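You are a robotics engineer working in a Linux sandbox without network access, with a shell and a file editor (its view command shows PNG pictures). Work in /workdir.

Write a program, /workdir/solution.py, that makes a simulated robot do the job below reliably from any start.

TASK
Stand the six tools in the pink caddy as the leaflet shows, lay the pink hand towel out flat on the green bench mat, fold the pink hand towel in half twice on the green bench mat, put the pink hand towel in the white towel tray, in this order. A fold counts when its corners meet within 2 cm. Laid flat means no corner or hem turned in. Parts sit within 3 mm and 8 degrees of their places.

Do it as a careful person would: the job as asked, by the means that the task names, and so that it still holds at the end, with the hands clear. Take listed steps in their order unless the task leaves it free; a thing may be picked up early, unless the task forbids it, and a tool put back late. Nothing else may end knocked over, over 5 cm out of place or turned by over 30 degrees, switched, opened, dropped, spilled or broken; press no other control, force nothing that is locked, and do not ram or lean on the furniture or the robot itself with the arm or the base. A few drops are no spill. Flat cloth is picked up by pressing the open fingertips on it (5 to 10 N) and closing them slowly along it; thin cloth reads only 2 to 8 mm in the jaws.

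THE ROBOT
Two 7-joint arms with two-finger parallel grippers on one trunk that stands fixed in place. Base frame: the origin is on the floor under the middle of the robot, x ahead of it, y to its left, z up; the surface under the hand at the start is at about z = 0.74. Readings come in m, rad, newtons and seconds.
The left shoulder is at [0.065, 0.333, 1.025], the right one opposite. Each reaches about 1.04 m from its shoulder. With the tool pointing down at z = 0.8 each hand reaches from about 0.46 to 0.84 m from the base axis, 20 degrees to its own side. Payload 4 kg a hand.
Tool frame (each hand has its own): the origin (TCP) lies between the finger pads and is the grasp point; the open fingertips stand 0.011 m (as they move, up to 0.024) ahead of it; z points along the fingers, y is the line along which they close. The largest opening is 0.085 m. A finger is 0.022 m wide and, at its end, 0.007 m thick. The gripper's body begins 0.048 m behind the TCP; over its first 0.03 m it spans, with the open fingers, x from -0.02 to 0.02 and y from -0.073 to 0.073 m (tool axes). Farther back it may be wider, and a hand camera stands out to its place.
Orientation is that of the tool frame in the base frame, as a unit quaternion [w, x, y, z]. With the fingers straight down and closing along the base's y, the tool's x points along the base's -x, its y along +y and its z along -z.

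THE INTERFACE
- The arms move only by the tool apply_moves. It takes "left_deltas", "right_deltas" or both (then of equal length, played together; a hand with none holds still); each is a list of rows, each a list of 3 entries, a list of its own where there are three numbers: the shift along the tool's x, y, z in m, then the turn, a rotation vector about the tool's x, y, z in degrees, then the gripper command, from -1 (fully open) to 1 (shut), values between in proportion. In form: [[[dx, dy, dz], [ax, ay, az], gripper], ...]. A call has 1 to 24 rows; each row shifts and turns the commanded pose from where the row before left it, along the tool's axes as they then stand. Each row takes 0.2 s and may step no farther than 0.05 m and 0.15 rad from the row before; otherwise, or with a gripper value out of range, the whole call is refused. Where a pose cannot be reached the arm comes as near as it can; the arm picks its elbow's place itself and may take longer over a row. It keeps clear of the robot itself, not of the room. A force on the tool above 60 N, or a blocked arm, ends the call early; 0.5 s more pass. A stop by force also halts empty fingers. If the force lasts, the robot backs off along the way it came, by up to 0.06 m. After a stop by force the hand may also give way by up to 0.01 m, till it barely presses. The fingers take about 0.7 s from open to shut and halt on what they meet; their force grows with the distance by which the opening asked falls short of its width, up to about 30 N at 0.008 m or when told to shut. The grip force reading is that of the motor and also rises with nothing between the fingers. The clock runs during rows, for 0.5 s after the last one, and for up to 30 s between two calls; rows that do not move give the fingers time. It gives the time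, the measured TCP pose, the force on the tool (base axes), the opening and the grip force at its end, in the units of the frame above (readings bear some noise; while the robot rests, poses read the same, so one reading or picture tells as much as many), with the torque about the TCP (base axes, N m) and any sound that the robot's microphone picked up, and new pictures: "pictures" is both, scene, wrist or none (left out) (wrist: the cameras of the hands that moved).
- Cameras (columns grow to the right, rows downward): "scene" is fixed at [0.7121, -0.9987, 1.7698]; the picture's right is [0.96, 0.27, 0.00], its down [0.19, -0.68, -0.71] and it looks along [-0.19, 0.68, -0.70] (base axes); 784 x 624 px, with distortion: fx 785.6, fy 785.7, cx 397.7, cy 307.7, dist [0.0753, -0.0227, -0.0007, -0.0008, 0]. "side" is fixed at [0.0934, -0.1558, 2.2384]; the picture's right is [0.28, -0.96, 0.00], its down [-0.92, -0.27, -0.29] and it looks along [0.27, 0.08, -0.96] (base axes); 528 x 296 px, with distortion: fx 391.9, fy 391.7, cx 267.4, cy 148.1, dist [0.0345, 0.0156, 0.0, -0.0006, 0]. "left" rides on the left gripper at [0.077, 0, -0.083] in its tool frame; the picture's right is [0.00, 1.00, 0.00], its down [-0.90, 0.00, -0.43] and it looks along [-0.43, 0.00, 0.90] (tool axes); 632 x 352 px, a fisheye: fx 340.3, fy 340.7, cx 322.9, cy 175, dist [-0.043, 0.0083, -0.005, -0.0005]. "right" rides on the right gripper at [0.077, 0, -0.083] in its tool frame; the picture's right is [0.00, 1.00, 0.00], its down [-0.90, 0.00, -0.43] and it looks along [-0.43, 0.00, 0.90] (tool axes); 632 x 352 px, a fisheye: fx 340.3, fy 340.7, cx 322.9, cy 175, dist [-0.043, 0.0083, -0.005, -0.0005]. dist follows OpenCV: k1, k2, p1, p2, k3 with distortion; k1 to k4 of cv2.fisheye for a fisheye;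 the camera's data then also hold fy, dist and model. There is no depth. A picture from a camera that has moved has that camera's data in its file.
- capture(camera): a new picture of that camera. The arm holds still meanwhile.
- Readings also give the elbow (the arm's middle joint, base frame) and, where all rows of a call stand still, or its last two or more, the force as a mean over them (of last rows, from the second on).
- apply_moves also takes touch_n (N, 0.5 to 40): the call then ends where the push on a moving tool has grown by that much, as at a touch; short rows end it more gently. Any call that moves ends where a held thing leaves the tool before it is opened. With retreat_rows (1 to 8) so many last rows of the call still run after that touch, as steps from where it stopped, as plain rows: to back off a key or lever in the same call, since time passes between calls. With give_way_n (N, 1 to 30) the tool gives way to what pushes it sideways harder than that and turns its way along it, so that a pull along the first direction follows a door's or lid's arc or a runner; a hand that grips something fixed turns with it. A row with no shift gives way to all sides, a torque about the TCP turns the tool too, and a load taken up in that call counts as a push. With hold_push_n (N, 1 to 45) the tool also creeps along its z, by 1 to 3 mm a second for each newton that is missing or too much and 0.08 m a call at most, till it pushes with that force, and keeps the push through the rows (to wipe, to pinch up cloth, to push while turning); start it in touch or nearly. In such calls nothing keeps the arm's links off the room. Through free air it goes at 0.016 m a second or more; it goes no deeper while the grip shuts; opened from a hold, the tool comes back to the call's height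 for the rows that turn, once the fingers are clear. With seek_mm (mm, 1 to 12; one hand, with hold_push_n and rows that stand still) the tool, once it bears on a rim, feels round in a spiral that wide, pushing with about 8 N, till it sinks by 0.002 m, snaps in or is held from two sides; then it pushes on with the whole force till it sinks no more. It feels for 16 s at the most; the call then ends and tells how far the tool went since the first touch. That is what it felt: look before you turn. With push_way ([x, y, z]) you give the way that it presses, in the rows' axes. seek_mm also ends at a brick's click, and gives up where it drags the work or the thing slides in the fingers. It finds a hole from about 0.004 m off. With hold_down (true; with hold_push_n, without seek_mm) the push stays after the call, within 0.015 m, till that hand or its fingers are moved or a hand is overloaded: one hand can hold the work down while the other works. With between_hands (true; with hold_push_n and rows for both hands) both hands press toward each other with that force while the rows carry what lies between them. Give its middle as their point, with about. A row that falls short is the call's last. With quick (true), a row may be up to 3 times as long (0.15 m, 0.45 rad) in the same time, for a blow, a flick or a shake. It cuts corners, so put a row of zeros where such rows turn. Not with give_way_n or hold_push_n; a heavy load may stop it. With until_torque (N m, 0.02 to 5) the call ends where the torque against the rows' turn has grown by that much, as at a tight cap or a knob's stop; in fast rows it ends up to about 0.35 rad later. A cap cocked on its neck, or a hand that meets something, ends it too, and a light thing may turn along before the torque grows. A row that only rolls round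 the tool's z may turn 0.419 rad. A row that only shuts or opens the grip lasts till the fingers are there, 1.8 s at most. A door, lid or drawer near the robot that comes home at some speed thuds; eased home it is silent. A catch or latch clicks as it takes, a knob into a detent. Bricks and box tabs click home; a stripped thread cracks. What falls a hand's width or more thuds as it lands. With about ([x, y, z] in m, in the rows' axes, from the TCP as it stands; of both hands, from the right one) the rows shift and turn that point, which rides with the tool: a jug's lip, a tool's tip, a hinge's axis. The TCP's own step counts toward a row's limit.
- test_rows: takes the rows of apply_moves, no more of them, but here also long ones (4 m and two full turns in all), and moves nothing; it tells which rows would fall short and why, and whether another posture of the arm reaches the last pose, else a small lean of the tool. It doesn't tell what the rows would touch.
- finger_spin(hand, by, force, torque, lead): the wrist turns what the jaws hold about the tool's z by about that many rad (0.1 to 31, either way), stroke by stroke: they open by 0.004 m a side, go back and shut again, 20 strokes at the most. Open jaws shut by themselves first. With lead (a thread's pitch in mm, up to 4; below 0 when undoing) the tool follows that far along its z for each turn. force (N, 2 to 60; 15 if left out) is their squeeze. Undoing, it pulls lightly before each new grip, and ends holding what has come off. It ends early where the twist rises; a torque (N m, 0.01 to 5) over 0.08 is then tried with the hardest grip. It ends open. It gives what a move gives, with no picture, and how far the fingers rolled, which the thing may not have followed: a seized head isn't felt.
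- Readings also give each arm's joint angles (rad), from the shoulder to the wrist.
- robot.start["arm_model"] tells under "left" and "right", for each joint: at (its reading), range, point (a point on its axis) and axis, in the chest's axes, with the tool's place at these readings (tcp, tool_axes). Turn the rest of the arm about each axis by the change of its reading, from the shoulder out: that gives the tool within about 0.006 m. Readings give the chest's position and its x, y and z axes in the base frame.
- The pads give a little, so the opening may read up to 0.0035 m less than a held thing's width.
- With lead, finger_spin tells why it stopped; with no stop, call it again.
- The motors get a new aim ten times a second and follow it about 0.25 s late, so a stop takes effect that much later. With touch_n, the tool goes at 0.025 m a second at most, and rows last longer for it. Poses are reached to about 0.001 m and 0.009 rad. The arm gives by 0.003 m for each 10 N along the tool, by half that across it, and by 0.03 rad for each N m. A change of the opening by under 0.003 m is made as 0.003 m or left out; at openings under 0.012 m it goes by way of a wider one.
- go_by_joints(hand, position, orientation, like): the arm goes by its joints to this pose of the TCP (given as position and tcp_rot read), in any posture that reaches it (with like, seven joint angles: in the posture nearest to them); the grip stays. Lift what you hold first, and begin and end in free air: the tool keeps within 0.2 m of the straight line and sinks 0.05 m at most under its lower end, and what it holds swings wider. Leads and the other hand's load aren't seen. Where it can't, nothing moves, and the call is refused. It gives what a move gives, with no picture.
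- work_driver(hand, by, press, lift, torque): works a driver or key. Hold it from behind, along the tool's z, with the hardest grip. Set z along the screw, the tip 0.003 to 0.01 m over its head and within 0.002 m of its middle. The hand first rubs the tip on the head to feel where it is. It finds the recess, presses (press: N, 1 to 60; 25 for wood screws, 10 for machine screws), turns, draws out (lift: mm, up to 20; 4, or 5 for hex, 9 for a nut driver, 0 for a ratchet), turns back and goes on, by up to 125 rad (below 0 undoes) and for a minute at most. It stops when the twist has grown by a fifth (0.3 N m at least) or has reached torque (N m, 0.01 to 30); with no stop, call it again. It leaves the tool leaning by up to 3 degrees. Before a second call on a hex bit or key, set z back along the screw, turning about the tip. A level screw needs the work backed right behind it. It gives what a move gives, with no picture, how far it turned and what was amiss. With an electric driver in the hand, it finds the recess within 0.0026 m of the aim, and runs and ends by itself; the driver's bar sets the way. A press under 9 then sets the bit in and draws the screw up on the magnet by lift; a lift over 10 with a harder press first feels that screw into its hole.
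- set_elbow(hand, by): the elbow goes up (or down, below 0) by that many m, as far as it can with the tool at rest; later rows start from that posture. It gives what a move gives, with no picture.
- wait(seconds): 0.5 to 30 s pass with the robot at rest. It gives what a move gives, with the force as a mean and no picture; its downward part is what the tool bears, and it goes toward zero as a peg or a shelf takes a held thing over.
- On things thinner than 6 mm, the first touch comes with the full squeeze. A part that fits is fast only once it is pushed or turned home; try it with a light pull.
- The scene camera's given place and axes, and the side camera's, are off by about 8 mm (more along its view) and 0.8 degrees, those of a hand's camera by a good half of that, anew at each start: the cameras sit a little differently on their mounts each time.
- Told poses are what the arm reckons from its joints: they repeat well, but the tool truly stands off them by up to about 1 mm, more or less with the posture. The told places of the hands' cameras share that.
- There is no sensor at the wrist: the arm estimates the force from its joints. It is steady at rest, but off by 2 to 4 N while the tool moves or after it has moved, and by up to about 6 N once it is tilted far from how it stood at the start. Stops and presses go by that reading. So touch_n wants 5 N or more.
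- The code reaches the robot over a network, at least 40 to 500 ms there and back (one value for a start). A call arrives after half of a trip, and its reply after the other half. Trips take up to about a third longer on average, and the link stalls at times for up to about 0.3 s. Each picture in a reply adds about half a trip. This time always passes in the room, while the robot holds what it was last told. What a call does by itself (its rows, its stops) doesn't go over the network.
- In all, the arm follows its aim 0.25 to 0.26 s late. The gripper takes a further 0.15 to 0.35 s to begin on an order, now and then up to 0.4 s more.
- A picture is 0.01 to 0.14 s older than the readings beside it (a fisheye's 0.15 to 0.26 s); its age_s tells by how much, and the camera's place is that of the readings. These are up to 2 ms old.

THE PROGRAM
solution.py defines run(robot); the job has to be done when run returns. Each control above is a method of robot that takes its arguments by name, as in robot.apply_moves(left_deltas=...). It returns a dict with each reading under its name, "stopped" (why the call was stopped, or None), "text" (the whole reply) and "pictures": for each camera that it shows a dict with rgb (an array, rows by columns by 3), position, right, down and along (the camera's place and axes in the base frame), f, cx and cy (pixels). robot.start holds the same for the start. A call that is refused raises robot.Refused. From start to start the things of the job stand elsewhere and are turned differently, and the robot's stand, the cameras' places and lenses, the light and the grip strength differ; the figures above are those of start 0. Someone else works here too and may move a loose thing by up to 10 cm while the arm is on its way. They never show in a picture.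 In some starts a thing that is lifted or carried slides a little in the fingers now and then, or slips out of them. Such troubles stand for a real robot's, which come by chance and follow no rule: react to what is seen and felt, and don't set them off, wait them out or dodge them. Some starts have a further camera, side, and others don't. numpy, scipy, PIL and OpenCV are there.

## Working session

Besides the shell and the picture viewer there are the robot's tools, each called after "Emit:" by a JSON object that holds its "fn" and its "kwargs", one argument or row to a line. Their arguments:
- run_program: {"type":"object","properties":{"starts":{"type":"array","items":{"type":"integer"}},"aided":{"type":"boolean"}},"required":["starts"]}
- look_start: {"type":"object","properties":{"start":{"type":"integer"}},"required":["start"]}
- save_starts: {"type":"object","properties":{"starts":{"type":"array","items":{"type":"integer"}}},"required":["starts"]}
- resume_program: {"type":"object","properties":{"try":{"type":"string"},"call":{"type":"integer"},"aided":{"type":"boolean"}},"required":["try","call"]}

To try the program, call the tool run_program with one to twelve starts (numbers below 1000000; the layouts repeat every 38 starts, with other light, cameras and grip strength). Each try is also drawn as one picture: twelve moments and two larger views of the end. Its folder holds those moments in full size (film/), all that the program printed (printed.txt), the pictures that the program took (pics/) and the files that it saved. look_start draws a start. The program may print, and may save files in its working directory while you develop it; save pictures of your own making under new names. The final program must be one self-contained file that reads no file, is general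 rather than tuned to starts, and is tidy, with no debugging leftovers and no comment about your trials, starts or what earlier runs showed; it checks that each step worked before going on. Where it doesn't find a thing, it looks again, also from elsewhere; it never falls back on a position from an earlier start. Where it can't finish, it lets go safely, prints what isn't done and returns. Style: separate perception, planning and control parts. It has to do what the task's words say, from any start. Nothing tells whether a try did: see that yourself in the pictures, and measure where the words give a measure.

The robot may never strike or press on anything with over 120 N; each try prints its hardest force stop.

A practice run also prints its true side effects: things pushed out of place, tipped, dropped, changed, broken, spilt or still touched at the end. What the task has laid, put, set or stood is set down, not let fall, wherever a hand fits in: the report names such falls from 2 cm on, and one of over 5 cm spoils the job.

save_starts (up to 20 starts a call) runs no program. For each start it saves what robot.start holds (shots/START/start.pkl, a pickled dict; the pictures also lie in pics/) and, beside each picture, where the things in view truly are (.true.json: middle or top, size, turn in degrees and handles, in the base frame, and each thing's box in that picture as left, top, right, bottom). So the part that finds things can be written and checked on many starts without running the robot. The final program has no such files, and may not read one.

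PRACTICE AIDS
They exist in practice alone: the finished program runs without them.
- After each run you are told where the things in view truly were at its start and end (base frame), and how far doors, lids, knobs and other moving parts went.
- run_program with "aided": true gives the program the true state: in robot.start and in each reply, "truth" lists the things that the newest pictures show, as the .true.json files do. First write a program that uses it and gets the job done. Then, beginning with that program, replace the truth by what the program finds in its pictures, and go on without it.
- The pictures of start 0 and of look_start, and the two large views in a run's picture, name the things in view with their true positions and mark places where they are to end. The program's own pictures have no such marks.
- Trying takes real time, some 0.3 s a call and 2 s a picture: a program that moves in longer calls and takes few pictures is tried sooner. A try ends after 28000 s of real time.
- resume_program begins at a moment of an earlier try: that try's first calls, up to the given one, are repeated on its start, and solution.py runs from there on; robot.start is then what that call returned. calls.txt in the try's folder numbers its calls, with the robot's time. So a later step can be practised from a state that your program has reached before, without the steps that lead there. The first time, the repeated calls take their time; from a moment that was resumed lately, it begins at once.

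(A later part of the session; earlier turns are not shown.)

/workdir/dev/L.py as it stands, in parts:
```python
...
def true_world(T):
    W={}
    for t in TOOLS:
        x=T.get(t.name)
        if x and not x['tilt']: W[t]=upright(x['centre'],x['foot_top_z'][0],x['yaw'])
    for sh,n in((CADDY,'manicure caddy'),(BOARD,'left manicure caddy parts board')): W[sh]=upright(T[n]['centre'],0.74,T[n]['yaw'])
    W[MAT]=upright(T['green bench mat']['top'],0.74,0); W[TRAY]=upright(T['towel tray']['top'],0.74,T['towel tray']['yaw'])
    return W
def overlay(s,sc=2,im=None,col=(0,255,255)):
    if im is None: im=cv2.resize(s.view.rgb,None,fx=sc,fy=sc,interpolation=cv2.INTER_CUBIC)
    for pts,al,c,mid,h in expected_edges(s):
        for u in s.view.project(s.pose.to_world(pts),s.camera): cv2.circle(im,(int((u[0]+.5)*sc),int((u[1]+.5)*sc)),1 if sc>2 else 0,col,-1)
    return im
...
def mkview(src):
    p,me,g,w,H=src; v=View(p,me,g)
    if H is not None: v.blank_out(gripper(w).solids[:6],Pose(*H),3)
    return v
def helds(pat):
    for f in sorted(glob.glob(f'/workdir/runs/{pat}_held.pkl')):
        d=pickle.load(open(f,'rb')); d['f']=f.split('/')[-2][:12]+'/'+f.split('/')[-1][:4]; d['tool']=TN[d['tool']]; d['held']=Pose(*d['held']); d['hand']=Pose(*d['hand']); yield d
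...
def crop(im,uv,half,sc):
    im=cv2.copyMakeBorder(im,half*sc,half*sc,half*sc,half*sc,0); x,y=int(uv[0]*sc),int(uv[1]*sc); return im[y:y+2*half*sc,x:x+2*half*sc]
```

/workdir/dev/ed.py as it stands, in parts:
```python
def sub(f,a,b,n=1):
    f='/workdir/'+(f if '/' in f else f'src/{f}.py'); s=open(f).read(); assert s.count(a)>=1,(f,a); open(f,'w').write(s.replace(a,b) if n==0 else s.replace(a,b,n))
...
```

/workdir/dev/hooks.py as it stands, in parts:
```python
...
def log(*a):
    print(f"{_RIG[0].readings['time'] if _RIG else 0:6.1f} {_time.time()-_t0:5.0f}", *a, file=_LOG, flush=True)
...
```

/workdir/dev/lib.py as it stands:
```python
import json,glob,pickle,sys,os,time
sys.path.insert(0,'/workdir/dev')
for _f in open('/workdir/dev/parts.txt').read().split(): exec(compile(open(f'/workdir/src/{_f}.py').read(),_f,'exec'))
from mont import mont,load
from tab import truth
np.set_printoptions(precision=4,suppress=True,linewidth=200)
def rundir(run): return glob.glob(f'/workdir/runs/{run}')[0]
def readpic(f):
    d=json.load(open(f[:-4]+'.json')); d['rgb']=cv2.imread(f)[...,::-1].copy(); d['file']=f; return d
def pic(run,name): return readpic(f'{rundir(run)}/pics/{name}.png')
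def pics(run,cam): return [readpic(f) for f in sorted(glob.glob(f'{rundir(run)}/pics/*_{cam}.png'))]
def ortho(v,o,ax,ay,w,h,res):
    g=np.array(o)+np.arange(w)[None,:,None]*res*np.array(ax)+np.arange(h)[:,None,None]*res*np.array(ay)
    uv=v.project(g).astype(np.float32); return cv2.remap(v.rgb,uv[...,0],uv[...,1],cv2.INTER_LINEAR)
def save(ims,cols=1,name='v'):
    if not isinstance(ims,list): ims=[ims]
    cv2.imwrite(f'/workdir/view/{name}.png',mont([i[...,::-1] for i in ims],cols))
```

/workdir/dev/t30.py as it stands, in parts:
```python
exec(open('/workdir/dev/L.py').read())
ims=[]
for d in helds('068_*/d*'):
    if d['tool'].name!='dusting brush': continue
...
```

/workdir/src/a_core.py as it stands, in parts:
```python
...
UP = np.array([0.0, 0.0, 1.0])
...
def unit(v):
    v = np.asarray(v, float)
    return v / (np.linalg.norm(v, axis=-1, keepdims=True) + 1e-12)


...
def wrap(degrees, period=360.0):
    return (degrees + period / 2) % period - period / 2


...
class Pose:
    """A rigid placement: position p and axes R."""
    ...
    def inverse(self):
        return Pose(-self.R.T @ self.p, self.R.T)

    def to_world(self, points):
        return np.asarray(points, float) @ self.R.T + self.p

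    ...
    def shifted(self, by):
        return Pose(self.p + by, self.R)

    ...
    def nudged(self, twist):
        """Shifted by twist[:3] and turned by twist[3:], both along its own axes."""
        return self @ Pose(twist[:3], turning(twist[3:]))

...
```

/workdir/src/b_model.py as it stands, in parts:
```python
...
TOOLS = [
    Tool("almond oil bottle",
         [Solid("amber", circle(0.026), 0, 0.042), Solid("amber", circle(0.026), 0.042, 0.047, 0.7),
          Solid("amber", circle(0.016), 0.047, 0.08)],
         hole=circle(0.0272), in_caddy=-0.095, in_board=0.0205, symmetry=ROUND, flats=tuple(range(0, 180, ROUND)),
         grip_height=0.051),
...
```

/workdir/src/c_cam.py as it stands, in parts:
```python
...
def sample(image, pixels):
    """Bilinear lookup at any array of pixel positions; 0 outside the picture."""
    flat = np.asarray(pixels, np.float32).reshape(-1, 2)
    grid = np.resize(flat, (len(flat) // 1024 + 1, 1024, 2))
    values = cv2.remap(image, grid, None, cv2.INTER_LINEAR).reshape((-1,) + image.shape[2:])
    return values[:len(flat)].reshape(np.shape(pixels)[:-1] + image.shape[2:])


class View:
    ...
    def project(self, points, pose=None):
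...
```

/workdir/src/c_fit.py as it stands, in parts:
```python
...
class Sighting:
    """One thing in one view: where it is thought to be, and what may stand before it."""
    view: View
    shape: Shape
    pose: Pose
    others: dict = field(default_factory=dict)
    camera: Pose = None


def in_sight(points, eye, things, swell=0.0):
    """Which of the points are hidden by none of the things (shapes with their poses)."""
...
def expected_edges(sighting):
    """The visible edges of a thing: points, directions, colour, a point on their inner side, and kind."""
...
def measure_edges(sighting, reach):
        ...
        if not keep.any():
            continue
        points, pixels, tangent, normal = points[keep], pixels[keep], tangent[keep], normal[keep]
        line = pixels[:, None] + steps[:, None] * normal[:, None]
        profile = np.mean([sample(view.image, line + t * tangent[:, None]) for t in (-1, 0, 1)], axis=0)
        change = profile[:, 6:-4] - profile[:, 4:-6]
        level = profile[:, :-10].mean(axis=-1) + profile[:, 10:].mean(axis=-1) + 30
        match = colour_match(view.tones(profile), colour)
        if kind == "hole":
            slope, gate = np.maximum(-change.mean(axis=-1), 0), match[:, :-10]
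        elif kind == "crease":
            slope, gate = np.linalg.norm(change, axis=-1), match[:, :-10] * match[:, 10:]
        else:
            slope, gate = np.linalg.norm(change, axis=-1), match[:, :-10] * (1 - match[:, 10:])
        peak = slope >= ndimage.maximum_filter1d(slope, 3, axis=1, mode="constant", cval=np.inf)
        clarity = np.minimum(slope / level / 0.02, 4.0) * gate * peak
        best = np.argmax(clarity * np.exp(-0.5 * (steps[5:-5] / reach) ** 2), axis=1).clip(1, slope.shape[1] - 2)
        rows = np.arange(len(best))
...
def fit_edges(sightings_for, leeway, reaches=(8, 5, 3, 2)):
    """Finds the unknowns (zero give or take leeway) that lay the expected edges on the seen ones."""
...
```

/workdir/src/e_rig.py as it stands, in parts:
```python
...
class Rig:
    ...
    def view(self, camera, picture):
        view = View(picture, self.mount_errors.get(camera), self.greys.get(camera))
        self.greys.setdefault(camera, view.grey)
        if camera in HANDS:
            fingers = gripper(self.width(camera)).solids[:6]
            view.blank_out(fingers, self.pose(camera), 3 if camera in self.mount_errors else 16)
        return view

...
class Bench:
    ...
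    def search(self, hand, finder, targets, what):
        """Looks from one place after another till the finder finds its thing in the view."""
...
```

View /workdir/view/v.png

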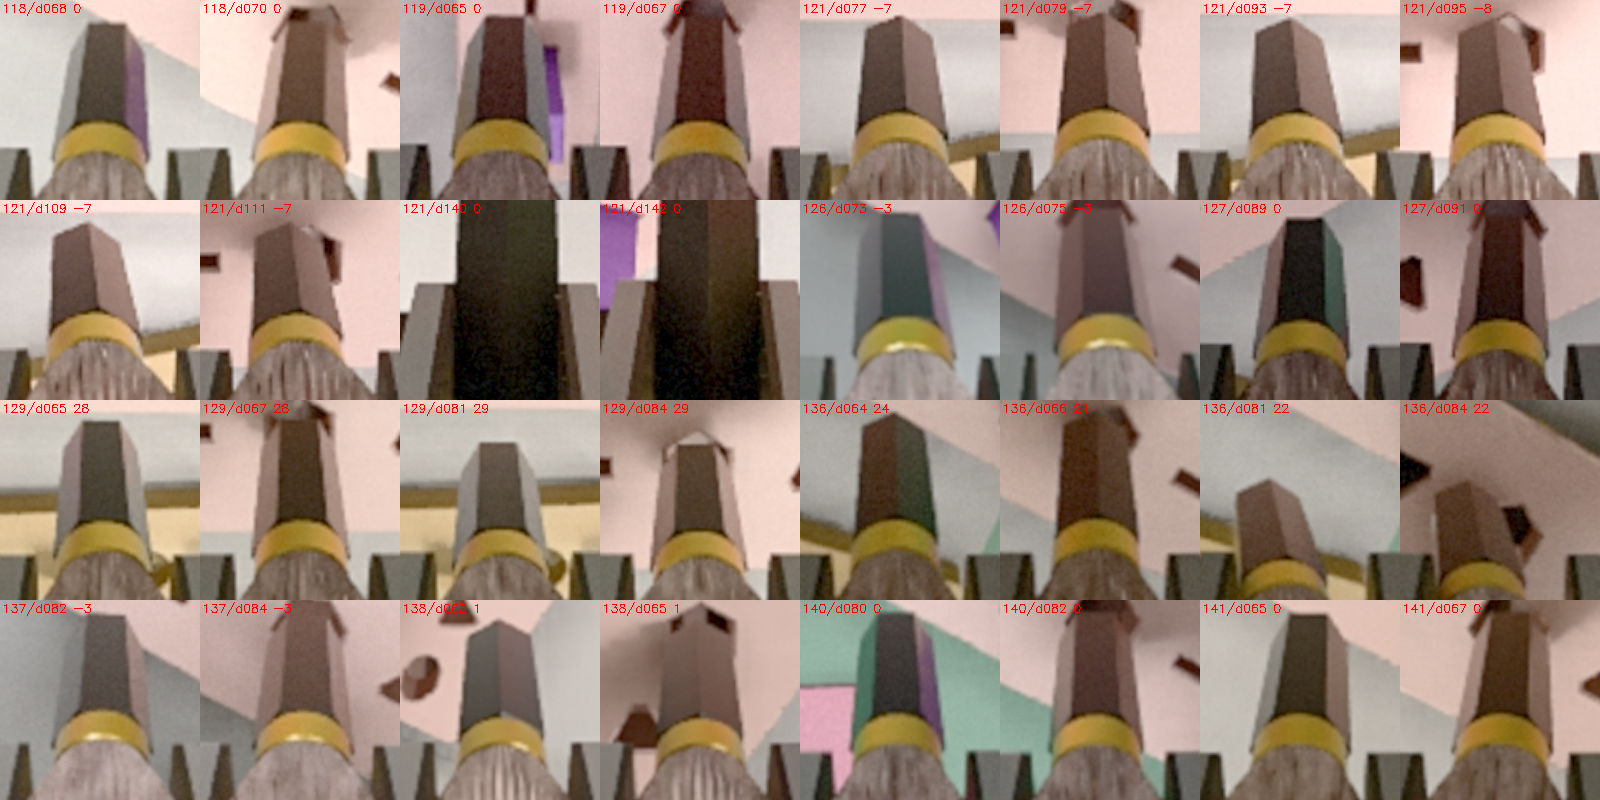

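```bash
cd /workdir; cat > dev/ins.py <<'EOF'
import glob,re,sys
for f in sorted(glob.glob(f'/workdir/runs/{sys.argv[1]}/log.txt')):
    out=[];cur=None
    L=open(f).read().split('\n')
    for i,l in enumerate(L):
        m=re.search(r'INHAND (.*?) true-nominal (\[.*?\]|None) true-fit (\[.*?\]|None) .* tilt (\S+) yaw (\S+)',l)
        if m: cur=[m.group(1).split()[-1],re.sub(r'\s+',' ',m.group(3) if m.group(3)!='None' else m.group(2)+'n'),m.group(4),m.group(5)]
        m=re.search(r' plan (.*?) \(Grip\(turn=(\S+) pitch=(\S+),',l)
        if m: pitch=m.group(3)
        if cur and "touch_n': 8" in l:
            z=re.search(r'l \[(.*?)\]',l).group(1).split(',')[2]
            if cur is not True: out.append(f'\n   {cur[0]} p{pitch} {cur[1]} t{cur[2]} y{cur[3]}:'); cur=True
            out.append(z.strip()+('!' if 'stopped' in l else ''))
        if cur and 'seek_mm' in l: out.append('SEEK'+l.split('touch:')[-1][:40])
        if 'TOWEL' in l: break
    print(f.split('/')[-2],*out)
EOF
timeout 60 python3 dev/ins.py '068_*'; timeout 60 python3 dev/ins.py '010_*'
```

```text
068_start117 
   bottle p16 [ 4. -0.4 -5.3] t11 y-4.8: 0.8562! SEEK [-0.0044, -0.0001, -0.0007]'] 
   bottle p16 [ 4.8 0.4 -3.1] t11 y-4.5: 0.8561! SEEK [-0.0034, -0.0013, -0.0005]'] 
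   bottle p16 [ 4.4 0.3 -3.8] t11 y-4.4: 0.8565! SEEK [0.0033, -0.0022, 0.0003]']
068_start118 
   bottle p0 [-1.3 1.2 -6.1] t0 y-8.3: 0.826! 
   block p0 [ 0.3 0.2 -1.5] t0 y-0.3: 0.8549! SEEK [-0.0002, -0.0002, -0.0261]'] 
   brush p0 [ 0.1 -0.5 -1.6] t0 y-0.1: 0.8447 
   file p0 [0.8 0.2 0.5]n t0 y0.1: 0.8725! SEEK [-0.001, 0.0, -0.0268]'] 
   stick p0 [-0.8 0.6 -1.3] t1 y0.1: 0.8179! 
   pen p0 [-0.2 1.4 6.8] t0 y0.8: 0.8436
068_start119 
   bottle p0 [-0.5 -1.2 -7.5] t0 y2.5: 0.8265! 
   block p0 [-1.1 -0.8 -0.9] t0 y0.6: 0.8288 
   brush p0 [-0.4 -1.9 -0.2] t0 y0.4: 0.8453 
   file p0 [-1.7 -3. 0.8]n t0 y-0.4: 0.8453 
   stick p0 [-0.8 -1.1 -1.9] t0 y-0.2: 0.8189! 
   pen p0 [ 1.4 1.5 -0.8] t1 y0.2: 0.8644! SEEK [0.0, -0.0021, -0.0263]']
068_start121 
   bottle p0 [-0.4 -0.1 -7.8] t0 y-0.3: 0.8262! 
   block p0 [-0.5 0.2 -1.8] t0 y-0.4: 0.8288 
   brush p0 [0. 0.6 1.2] t1 y-7.6: 0.8727! 0.8743! 0.8747! 0.8742! 0.8745! SEEK [-0.0005, -0.0002, -0.0004]'] 
   brush p0 [-0.6 1.9 -1.3] t4 y-8.3: 0.874! 0.8741! 0.8739! 0.874! 0.8738! SEEK [0.0016, -0.0052, -0.0027]'] 
   brush p0 [-24.2 8.2 23.1] t4 y-7.7: 0.8722 
   brush p-40 [ 0.1 -2.1 0.4] t2 y-0.3: 0.8085 
   file p8 [-0.2 -0.7 0.1]n t0 y-0.3: 0.848 
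   stick p0 [-0.7 0.4 -4.1] t1 y-0.4: 0.8182! 
   pen p0 [ 2.5 -0.8 -0.2] t1 y0.5: 0.8381
068_start126 
   bottle p0 [ 0.7 -0.1 -5.7] t0 y-1.1: 0.8262! 
   block p0 [ 0.9 -0.7 -0.6] t0 y-0.1: 0.8295 
   brush p0 [-0. -0.6 1.8] t0 y-3.1: 0.8455 
   file p0 [ 1.3 -0.7 0.3]n t0 y-0.3: 0.8455 
   stick p0 [ 0.5 -1.3 0.2] t0 y-0.2: 0.8183 
   pen p0 [ 2.7 1. -1. ] t1 y-0.3: 0.8379!
068_start127 
   bottle p0 [-0.1 0.1 0. ] t0 y0.0: 0.8262 
   block p0 [-0.4 0.3 -2.3] t0 y-0.2: 0.8544! SEEK [-0.0019, 0.0002, -0.0002]'] 
   brush p0 [-2.3 -0.4 -0.7] t0 y0.9: 0.8451 
   file p0 [ 0.3 -1.8 0.7]n t0 y0.1: 0.8718! SEEK [-0.0027, -0.0019, -0.0269]'] 
   stick p0 [-1.2 -0.7 -1.5] t1 y0.0: 0.8182! 
   pen p0 [-0.7 0.3 4.5] t1 y-0.1: 0.84
068_start129 
   bottle p0 [ 0.1 -0.8 -8.9] t0 y-11.7: 0.8288! 
   block p0 [-0.1 -0.8 -1.1] t0 y0.6: 0.829 
   brush p0 [ 0.2 0.6 -1.1] t0 y28.2: 0.872! 0.8731! 0.873! 0.8733! 0.8732! SEEK [-0.0001, 0.0007, -0.0004]'] 
   brush p0 [-2.8 0.2 -3.7] t2 y29.9: 0.8728! 0.8729! 0.8725! 0.8727! 0.872! SEEK [-0.0055, -0.005, -0.0673]'] 
   file p0 [-0.8 -0.2 -0.8]n t0 y0.3: 0.8456 
   stick p0 [-0.3 0.1 -1.4] t0 y0.2: 0.8183 
   pen p0 [ 2.5 -1.5 6.2] t1 y-0.2: 0.8641!
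068_start136 
   bottle p0 [-0.8 -0.4 -3.9] t0 y-14.6: 0.8266! 
   block p0 [ 0. 0.6 -1.1] t0 y0.4: 0.8317 
   brush p0 [-0.5 2.1 -1.2] t3 y24.4: 0.8737! 0.8731! 0.873! 0.8731! 0.873! SEEK [0.0041, -0.0016, -0.0049]'] 
   brush p0 [-39.6 -7.2 25.4] t12 y23.0: 0.8708
068_start137 
   bottle p-56 [ 0.3 -0.8 -1. ] t1 y7.4: 0.8521! SEEK [-0.0011, 0.0007, -0.0262]'] 
   block p0 [-0.2 0.4 -2.7] t0 y-0.1: 0.8295! 
   brush p0 [-1. -1.1 0. ] t0 y-3.5: 0.845 
   file p0 [ 0.7 -0.9 -0.2]n t0 y-0.0: 0.8463 
   stick p0 [ 0.8 -0.8 -0.2] t1 y-0.4: 0.8183 
   pen p0 [-0.4 1.2 8.1] t0 y0.5: 0.864!
068_start138 
   bottle p0 [-0.2 0.2 -7.7] t0 y-3.5: 0.8263! 
   block p-8 [-0.3 -0.1 -0.5] t0 y0.4: 0.8307 
   brush p0 [-0.3 0.8 -1.6] t0 y1.3: 0.8449 
   file p0 [ 0.4 -0.5 0.1]n t0 y-0.4: 0.8461 
   stick p-8 [ 0.1 -1.1 -0.3] t1 y0.2: 0.82 
   pen p0 [-0. -3. -5.6] t0 y-0.5: 0.864! SEEK [0.0004, 0.0022, -0.0262]']
068_start140 
   bottle p0 [-0.3 0.4 -2.5] t1 y-13.3: 0.8265! 
   block p0 [-0.3 -0.1 -2. ] t0 y0.2: 0.8545! SEEK [-0.0105, -0.003, 0.0]'] 
   brush p0 [-1.5 -0.4 1.5] t1 y-0.4: 0.8468 
   file p0 [-0. -0.7 0.6]n t1 y-0.2: 0.8456 
   stick p0 [-0.4 -0.1 0.2] t1 y-0.5: 0.8183 
   pen p0 [ 1. 0.7 -5.8] t1 y-0.1: 0.8643! SEEK [-0.0004, 0.0002, -0.0257]']
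068_start141 
   bottle p-8 [ 0.5 -0.3 -3.4] t0 y1.4: 0.8281! 
   block p0 [ 0.1 0.1 -0.5] t0 y0.6: 0.8296 
   brush p0 [1.1 0.4 0.5] t1 y-0.3: 0.8481 
   file p0 [ 2.3 -0.8 -0.5]n t0 y0.5: 0.8729! SEEK [-0.0021, -0.0018, -0.0006]'] 
   stick p0 [-0.6 -0.4 1.1] t0 y-0.7: 0.8185 
   pen p0 [ 2.7 -1.4 4.8] t0 y0.1: 0.864! 
   pen p0 [ 3.2 -2.2 9.3] t1 y-0.4: 0.8636! 
   pen p0 [ 2.7 -2.4 2.1] t1 y0.1: 0.838
010_start0 
   bottle p0 [-0.7 -0.3 -3.4] t0 y0.3: 0.8264! 
   block p0 [-0.9 -1.1 0.2] t0 y-0.3: 0.8315 
   brush p-8 [-0.7 0.2 -1. ] t0 y-16.7: 0.8723! 0.8548! 
   file p0 [-0.9 -2.5 -0.2]n t0 y0.1: 0.8462 
   stick p0 [-0.8 0.2 -1. ] t1 y0.2: 0.8183 
   pen p0 [ 1.1 -2. -0.9] t0 y0.4: 0.8377!
010_start13 
   bottle p0 [-0.7 1.1 -5.1] t0 y1.7: 0.8262! 
   block p0 [-0.6 0.8 -0.6] t0 y0.3: 0.8553! SEEK [0.0001, -0.0001, -0.0255]'] 
   brush p0 [-0.7 0. 0.2] t0 y6.7: 0.8711! 0.8719! 0.8455 
   file p0 [ 0.9 -0.2 -0.9]n t0 y-0.4: 0.8737! SEEK [-0.0009, -0.0003, -0.0266]'] 
   stick p0 [-0.6 0.3 -0.8] t1 y-0.4: 0.8181 
   pen p0 [-0.1 1.6 5. ] t0 y0.6: 0.8412
010_start16 
   bottle p0 [ -0.4 -0. -11. ] t1 y-0.3: 0.8287! 
   block p0 [-0.5 -0.9 -0.2] t0 y-0.1: 0.8291 
   brush p0 [-1.4 -0.4 -1.5] t1 y-4.2: 0.8449 
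   file p0 [-0.3 -0.7 0.2]n t0 y-0.1: 0.8436 
   stick p0 [-1. 0.2 -0.7] t1 y0.2: 0.8185 
   pen p0 [ 2. -0.7 1.9] t0 y-0.1: 0.8658! SEEK [0.0001, 0.0004, -0.0258]']
010_start17 
   bottle p-8 [-0.6 -0.6 -9. ] t0 y-0.0: 0.8282! 
   block p0 [-0.1 -0.9 -5.6] t0 y0.3: 0.8288! 
   brush p0 [-0. -1.6 -0.5] t0 y0.2: 0.8451 
   file p0 [-0.1 -0.8 -0. ]n t0 y0.3: 0.8457 
   stick p0 [ 0.5 -0.5 -0.3] t0 y-0.0: 0.8183 
   pen p0 [-0.5 -0.3 7.6] t0 y0.1: 0.8646!
```

```bash
cd /workdir; cat > dev/t31.py <<'EOF'
exec(open('/workdir/dev/L.py').read())
ims=[]
name=sys.argv[1]
for k,d in enumerate(helds('068_*/d*')):
    t=d['tool']
    if name not in t.name: continue
    v=mkview(d['view']); P=d['hand']@d['held']
    uv=v.project(P.to_world([0,0,0.03]))
    sc=2
    im=cv2.resize(v.rgb,None,fx=sc,fy=sc,interpolation=cv2.INTER_CUBIC)
    x=d['truth'].get(t.name,{})
    Q=P.shifted(np.array(x['centre'])-P.to_world(UP*t.height/2))
    im=overlay(Sighting(v,t,Q),sc,im)
    c=crop(im,uv,66,sc).copy()
    cv2.putText(c,d['f'][9:],(2,12),0,0.4,(255,0,0),1)
    ims.append(c)
print(len(ims)); save(ims[:30],6)
EOF
timeout 200 python3 dev/t31.py bottle
```

```text
28
```

View /workdir/view/v.png

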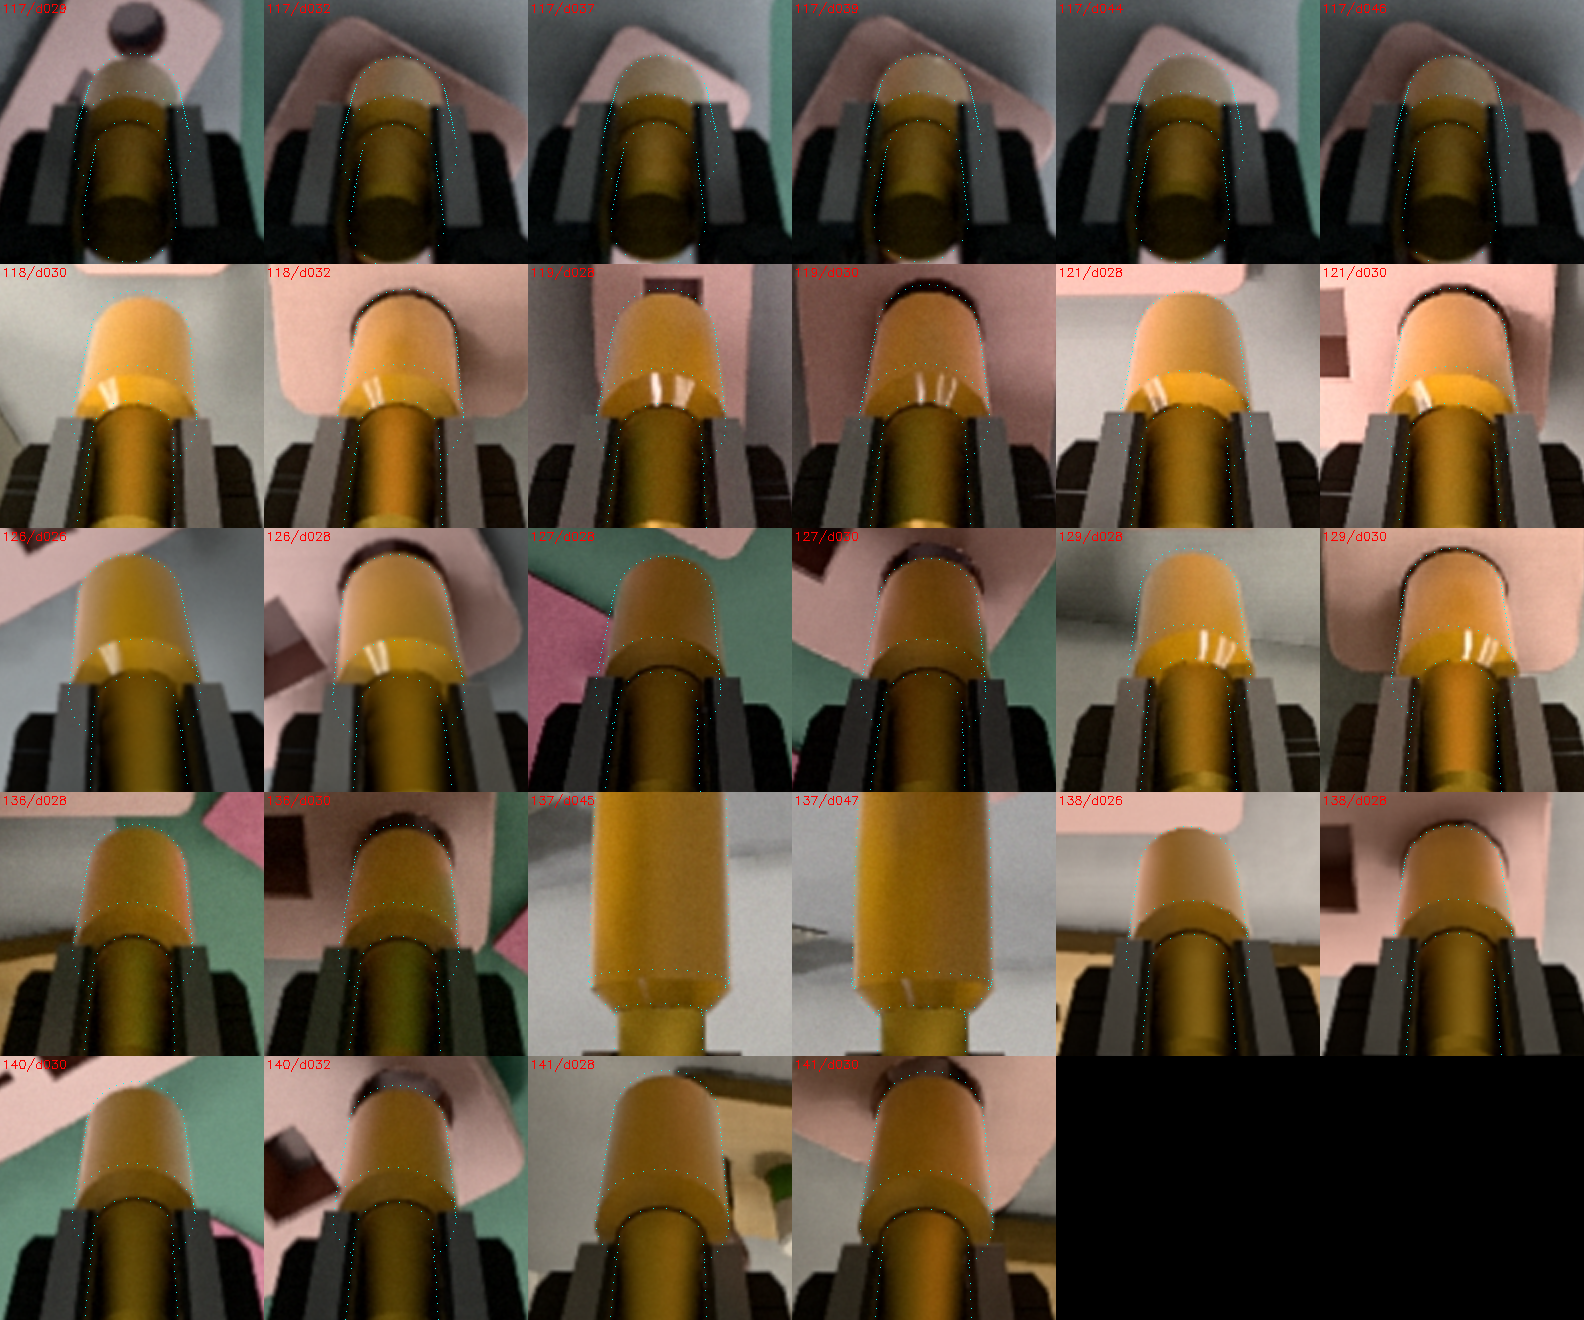

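```bash
cd /workdir; cp -r src src_bak_068; timeout 200 python3 dev/t31.py pen; cp view/v.png view/a.png; timeout 200 python3 dev/t31.py file; cp view/v.png view/b.png; timeout 200 python3 dev/t31.py block;  cp view/v.png view/c.png; timeout 200 python3 dev/t31.py stick; python3 -c "
import cv2,numpy as np
I=[cv2.imread(f'/workdir/view/{n}.png')[:528] for n in 'abcv']
cv2.imwrite('/workdir/view/v.png',np.vstack(I))"; ls runs/01[0]_*/d*_held.pkl runs/00[89]_*/d*_held.pkl 2>/dev/null | wc -l
```

```text
24
20
22
20
108
```

View /workdir/view/v.png

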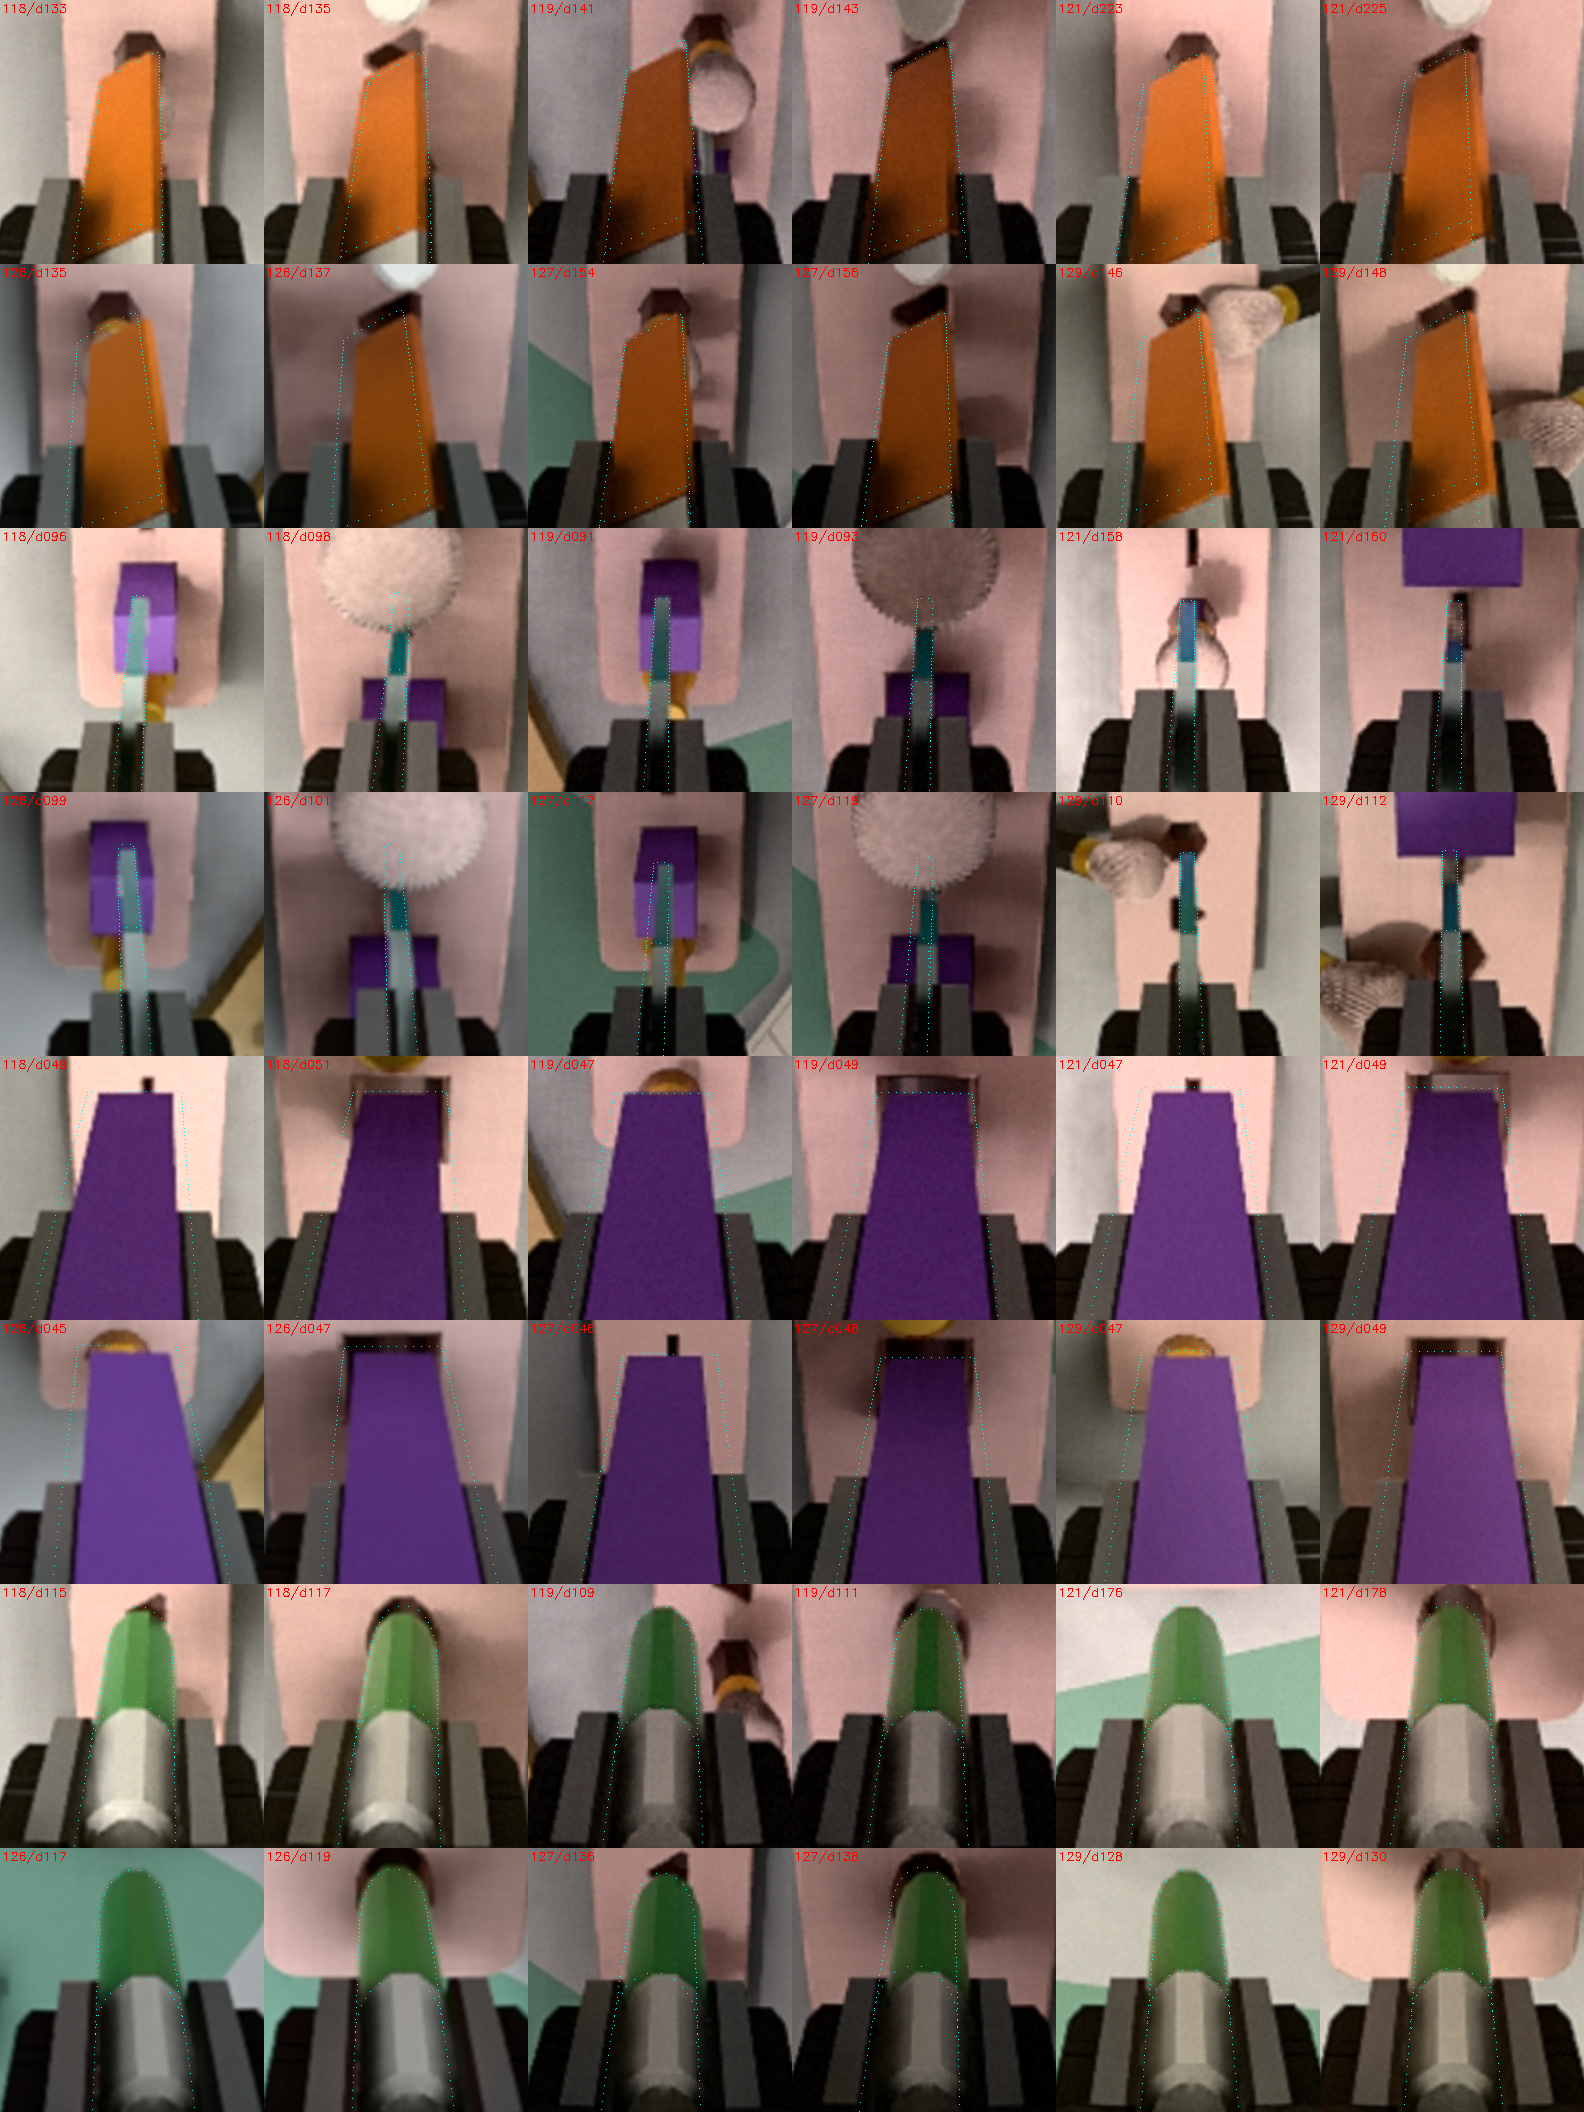

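```bash
cd /workdir; cat > /tmp/e.py <<'EOF'
exec(open('/workdir/dev/ed.py').read())
sub('c_fit','''    camera: Pose = None

''','''    camera: Pose = None
    by_colour: bool = True

''')
sub('c_fit','''        if kind == "hole":
            slope, gate''','''        if not sighting.by_colour:
            slope, gate = np.linalg.norm(change, axis=-1), 1.0
        elif kind == "hole":
            slope, gate''')
EOF
cat dev/ed.py; python3 /tmp/e.py; cat > dev/fh.py <<'EOF'
def find_held(tool, held, hand, view, others, tipped):
    pivot = Pose([0, 0, 0.008])

    def placed(slide, tip, turn, across=0.0, sideways=0.0, roll=0.0):
        swung = pivot.nudged([across, sideways, 0, roll, tip, 0]) @ pivot.inverse()
        return swung @ held.nudged([0, 0, -slide, 0, 0, turn])

    def sighting(x):
        pose = placed(*x[:6])
        squeezed = Pose(pose.p, np.diag([1, 1 - x[6], 1]) @ pose.R)
        return Sighting(view, tool, hand @ squeezed, others, by_colour=False)

    found = []
    turns = np.radians(np.arange(-24, 30, 12)) if tool.creased else [0.0]
    grid = np.array(list(itertools.product(np.arange(-0.008, 0.03, 0.002), np.radians(np.arange(-20, 21)))))
    for turn in turns:
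        start = np.array([0, 0, turn, 0, 0, 0, tool.give])
        edges = expected_edges(sighting(start))
        points, along = (np.vstack([edge[k] for edge in edges]) for k in (0, 1))
        crosswise = np.abs(along[:, 2]) < 0.5
        points, along = points[crosswise], along[crosswise]
        poses = [hand @ placed(slide, tip, turn) for slide, tip in grid]
        pixels = view.project(np.array([pose.to_world(points) for pose in poses]))
        normals = unit(view.project(np.array([pose.to_world(points + 1e-4 * along) for pose in poses])) - pixels)[..., ::-1] * [1, -1]
        before, after = (sample(view.image, pixels + t * normals) for t in (-2, 2))
        strength = np.linalg.norm(after - before, axis=-1) / (before + after + 30).mean(axis=-1)
        score = ((np.minimum(strength / 0.15, 1) - 0.3) * sample(view.usable, pixels)).sum(axis=1)
        starts = {(0.0, 0.0), tuple(grid[np.argmax(np.where(grid[:, 1] == 0, score, -np.inf))]), tuple(grid[score.argmax()])}
        for slide, tip in starts:
            start[:2] = slide, tip
            leeway = [0.001, 0.005, 0.1 if tool.creased else 0.003, 0.0004, 0.0004, 0.02 if tool.creased else 0.005, tool.give / 4 + 1e-4]
            fit = fit_edges(lambda x: [sighting(start + x)], leeway, (5, 3, 2, 2))
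            x = start + fit.values
            found.append((fit.met - PEN*(min(abs(x[0]) / 0.003, 1) * 3 + min(abs(x[1]) / 0.05, 1) * (3 if tipped else 8)), fit, x))
    global DBG; DBG = found
    _, fit, x = max(found, key=lambda f: f[0])
    return placed(*x[:6]) if fit.share > 0.4 else None
PEN=1
for t in TOOLS: t.give = 0.16 if 'block' in t.name else 0.0
EOF
cat > dev/t32.py <<'EOF'
exec(open('/workdir/dev/L.py').read())
if os.environ.get('FH','1')=='1': exec(open('/workdir/dev/fh.py').read())
name=sys.argv[1]; ims=[]
for k,d in enumerate(helds((sys.argv[2] if len(sys.argv)>2 else '068_*')+'/d*')):
    t=d['tool']
    if name not in t.name: continue
    v=mkview(d['view']); x=d['truth'].get(t.name,{})
    W={s:P for s,P in true_world(d['truth']).items() if s is not t and s in TOOLS}
    t0=time.time(); r=find_held(t,d['held'],d['hand'],v,W,False); dt=time.time()-t0
    _,fit,xx=max(DBG,key=lambda f:f[0])
    def e(P): return (d['hand'].R.T@(np.array(x['centre'])-(d['hand']@P).to_world(UP*t.height/2))*1e3).round(1)
    print(d['f'],'nom',e(d['held']),'fit',r and e(r),'x',(xx*[1e3,57.3,57.3,1e3,1e3,57.3,100]).round(1),fit.met,'/',fit.expected,'tilt',x['tilt'],'yaw',round(wrap(x['yaw']-(d['hand']@d['held']).yaw,t.symmetry),1),'%.1fs'%dt)
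    P=d['hand']@(r or d['held']); sc=2
    im=overlay(Sighting(v,t,P,W),sc,cv2.resize(v.rgb,None,fx=sc,fy=sc,interpolation=cv2.INTER_CUBIC))
    c=crop(im,v.project(P.to_world([0,0,0.04])),66,sc).copy(); cv2.putText(c,d['f'][9:],(2,12),0,0.4,(255,0,0),1); ims.append(c)
save(ims[:36],6)
EOF
timeout 400 python3 dev/t32.py brush
```

```text
def sub(f,a,b,n=1):
    f='/workdir/'+(f if '/' in f else f'src/{f}.py'); s=open(f).read(); assert s.count(a)>=1,(f,a); open(f,'w').write(s.replace(a,b) if n==0 else s.replace(a,b,n))
def cut(f,a,b,new):
    f='/workdir/'+(f if '/' in f else f'src/{f}.py'); s=open(f).read(); i=s.index(a); j=s.index(b,i) if b else len(s); open(f,'w').write(s[:i]+new+s[j:])
068_start118/d068 nom [-0.7 -0.5 -0.7] fit [-0.1 -1.2  0.2] x [-0.9 -0.2 -0.7 -0.5  0.9  0.3  0. ] 227 / 261 tilt 0 yaw -0.1 1.1s
068_start118/d070 nom [-0.5 -0.1 -0.4] fit [ 0.1 -0.6  0.4] x [-0.8 -0.2 -0.6 -0.5  0.5  0.   0. ] 225 / 260 tilt 0 yaw -0.1 0.8s
068_start119/d065 nom [-1.6  0.1 -0.4] fit [-1.5 -0.3 -0.8] x [ 0.4 -0.1 -0.3 -0.   0.3 -0.1 -0. ] 228 / 260 tilt 0 yaw 0.4 1.0s
068_start119/d067 nom [-1.9  0.3 -0.8] fit [-1.6  0.1 -0.8] x [-0.  -0.2 -0.4 -0.2  0.2  0.1  0. ] 226 / 259 tilt 0 yaw 0.4 1.0s
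068_start121/d077 nom [-0.5 -0.9  0.7] fit [-0.4 -0.   1.6] x [ -0.9   0.  -24.9  -0.1  -0.2   1.1  -0. ] 171 / 260 tilt 1 yaw -7.6 0.9s
068_start121/d079 nom [-0.1 -0.6  0.8] fit [-0.2 -0.5  0.6] x [ 0.2 -0.  26.5  0.1 -0.4 -0.5 -0. ] 175 / 261 tilt 1 yaw -7.6 1.0s
068_start121/d093 nom [-0.5 -2.   0.7] fit [-0.6 -0.4  1. ] x [-0.3 -0.  -6.4  0.1  0.2  2.9 -0. ] 159 / 201 tilt 4 yaw -7.6 0.9s
068_start121/d095 nom [-1.1 -1.7  1.3] fit [-1.4 -2.1 -1.1] x [  2.3   0.1 -24.6   0.3   0.8   0.6  -0. ] 171 / 260 tilt 4 yaw -8.3 0.8s
068_start121/d109 nom [-1.4 -2.8  1.1] fit [-1.5 -2.4  0.6] x [  0.5  -0.  -33.5   0.1  -0.1   0.4  -0. ] 153 / 259 tilt 5 yaw -7.6 1.0s
068_start121/d111 nom [-1.1 -2.3  1.6] fit [-1.4 -2.1  1.5] x [ 0.2  0.  20.6  0.2 -0.1  0.2 -0. ] 161 / 258 tilt 4 yaw -7.7 1.0s
068_start121/d140 nom [ 1.1  0.4 -1.3] fit [ 1.8  0.3 -0.3] x [-1.5  1.  26.4  0.1  0.1 -0.4 -0. ] 142 / 179 tilt 2 yaw -0.3 1.1s
068_start121/d142 nom [ 1.3  0.5 -1.7] fit [ 1.3  0.1 -1.7] x [ 0.  -0.  24.8 -0.1  0.5 -0.3  0. ] 121 / 156 tilt 2 yaw -0.3 0.9s
068_start126/d073 nom [ 0.6 -0.5 -1. ] fit [ 0.5 -0.6 -0.9] x [-0.1 -0.8 -3.2  0.6  0.  -0.1 -0. ] 218 / 259 tilt 0 yaw -3.1 0.7s
068_start126/d075 nom [ 0.6 -0.3 -0.8] fit [ 0.1 -0.5 -0.3] x [-0.5  0.2 -3.4  0.3  0.1 -0.1 -0. ] 222 / 259 tilt 0 yaw -3.1 1.0s
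068_start127/d089 nom [-2.   0.8 -0.3] fit [-1.9  0.4 -0.1] x [-0.2 -0.   0.3 -0.1  0.5  0.1 -0. ] 223 / 264 tilt 0 yaw 0.9 1.1s
068_start127/d091 nom [-2.4  0.1 -0.3] fit [-2.3 -0.1  0.2] x [-0.5 -0.1  0.3  0.   0.2  0.1 -0. ] 228 / 264 tilt 0 yaw 0.9 1.4s
068_start129/d065 nom [ 0.1  0.3 -1.7] fit [ 0.2  0.2 -0.5] x [ -1.2  -0.  -31.1  -0.1   0.4   0.4  -0. ] 233 / 263 tilt 0 yaw 28.2 1.2s
068_start129/d067 nom [ 0.3 -0.6 -0.9] fit [ 0.5 -0.2 -0.7] x [ -0.2  -0.1 -31.1  -0.2  -0.1   0.5  -0. ] 223 / 263 tilt 0 yaw 28.2 1.1s
068_start129/d081 nom [-3.   0.4 -0.9] fit [ 15.5  -1.3 -25. ] x [ 27.  -16.9  35.   -0.1   0.2  -1.4  -0. ] 190 / 247 tilt 5 yaw 29.7 1.2s
068_start129/d084 nom [-3.2 -0.5 -0.6] fit [ 15.6  -1.9 -22.6] x [ 24.9 -17.3  35.7  -0.6   0.2  -1.1   0. ] 212 / 245 tilt 2 yaw 29.9 1.1s
068_start136/d064 nom [ 0.2 -1.9 -0.3] fit [ 0.1 -0.5  0.4] x [-0.7  0.2 24.7  0.  -0.1  2.2 -0. ] 173 / 201 tilt 2 yaw 24.4 1.1s
068_start136/d066 nom [ 0.2 -2.2  0.2] fit [ 0.  -0.9 -0.4] x [ 0.7 -0.  23.6  0.1  0.1  2.1 -0. ] 170 / 204 tilt 3 yaw 24.4 0.9s
068_start136/d081 nom [-6.8 -5.4 -9.4] fit [ 4.9 -4.8 -7.8] x [  0.3 -19.  -33.6   0.2  -0.    0.9  -0. ] 125 / 183 tilt 13 yaw 22.5 1.2s
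068_start136/d084 nom [ -6.9  -6.1 -10.3] fit [ -6.9  -6.  -20.6] x [10.3  0.   3.1  0.  -0.4 -0.3  0. ] 162 / 265 tilt 12 yaw 23.0 1.1s
068_start137/d082 nom [ 0.7 -0.1 -0.6] fit [-0.2 -0.5 -1.5] x [ 0.9  0.2 -3.7  0.7  0.4 -0.1 -0. ] 229 / 263 tilt 0 yaw -3.5 0.9s
068_start137/d084 nom [ 1.4  0.4 -0. ] fit [ 0.7 -0.1 -0.8] x [ 0.8  0.1 -3.2  0.7  0.4 -0.1 -0. ] 227 / 263 tilt 0 yaw -3.5 1.1s
068_start138/d063 nom [-0.7  0.4 -0.4] fit [-0.4  0.5  1.5] x [-1.9 -0.2  1.5 -0.1  0.1  0.4  0. ] 165 / 203 tilt 0 yaw 1.3 1.0s
068_start138/d065 nom [-0.8 -0.1 -0.4] fit [-0.8  0.3  1.5] x [-1.9 -0.   0.5 -0.  -0.1  0.6  0. ] 160 / 202 tilt 0 yaw 1.3 1.0s
068_start140/d080 nom [ 0.1 -1.4  1.9] fit [-0.1 -0.6 -0.8] x [ 2.7  0.   0.1  0.3  0.   1.2 -0. ] 222 / 262 tilt 1 yaw -0.5 1.1s
068_start140/d082 nom [ 0.2 -1.5  1.5] fit [ 0.2 -0.5  1.1] x [ 0.5 -0.1  0.2  0.1 -0.2  1.2 -0. ] 221 / 260 tilt 1 yaw -0.4 1.1s
068_start141/d065 nom [-0.2  0.7  1.9] fit [-0.1  0.4 -0. ] x [ 1.9 -0.1 -0.3  0.  -0.4 -1.2 -0. ] 233 / 263 tilt 1 yaw -0.3 1.1s
068_start141/d067 nom [0.2 1.2 1.5] fit [ 0.3  0.4 -0.9] x [ 2.4 -0.1 -0.5 -0.1 -0.1 -1.3 -0. ] 232 / 261 tilt 1 yaw -0.3 1.0s
```

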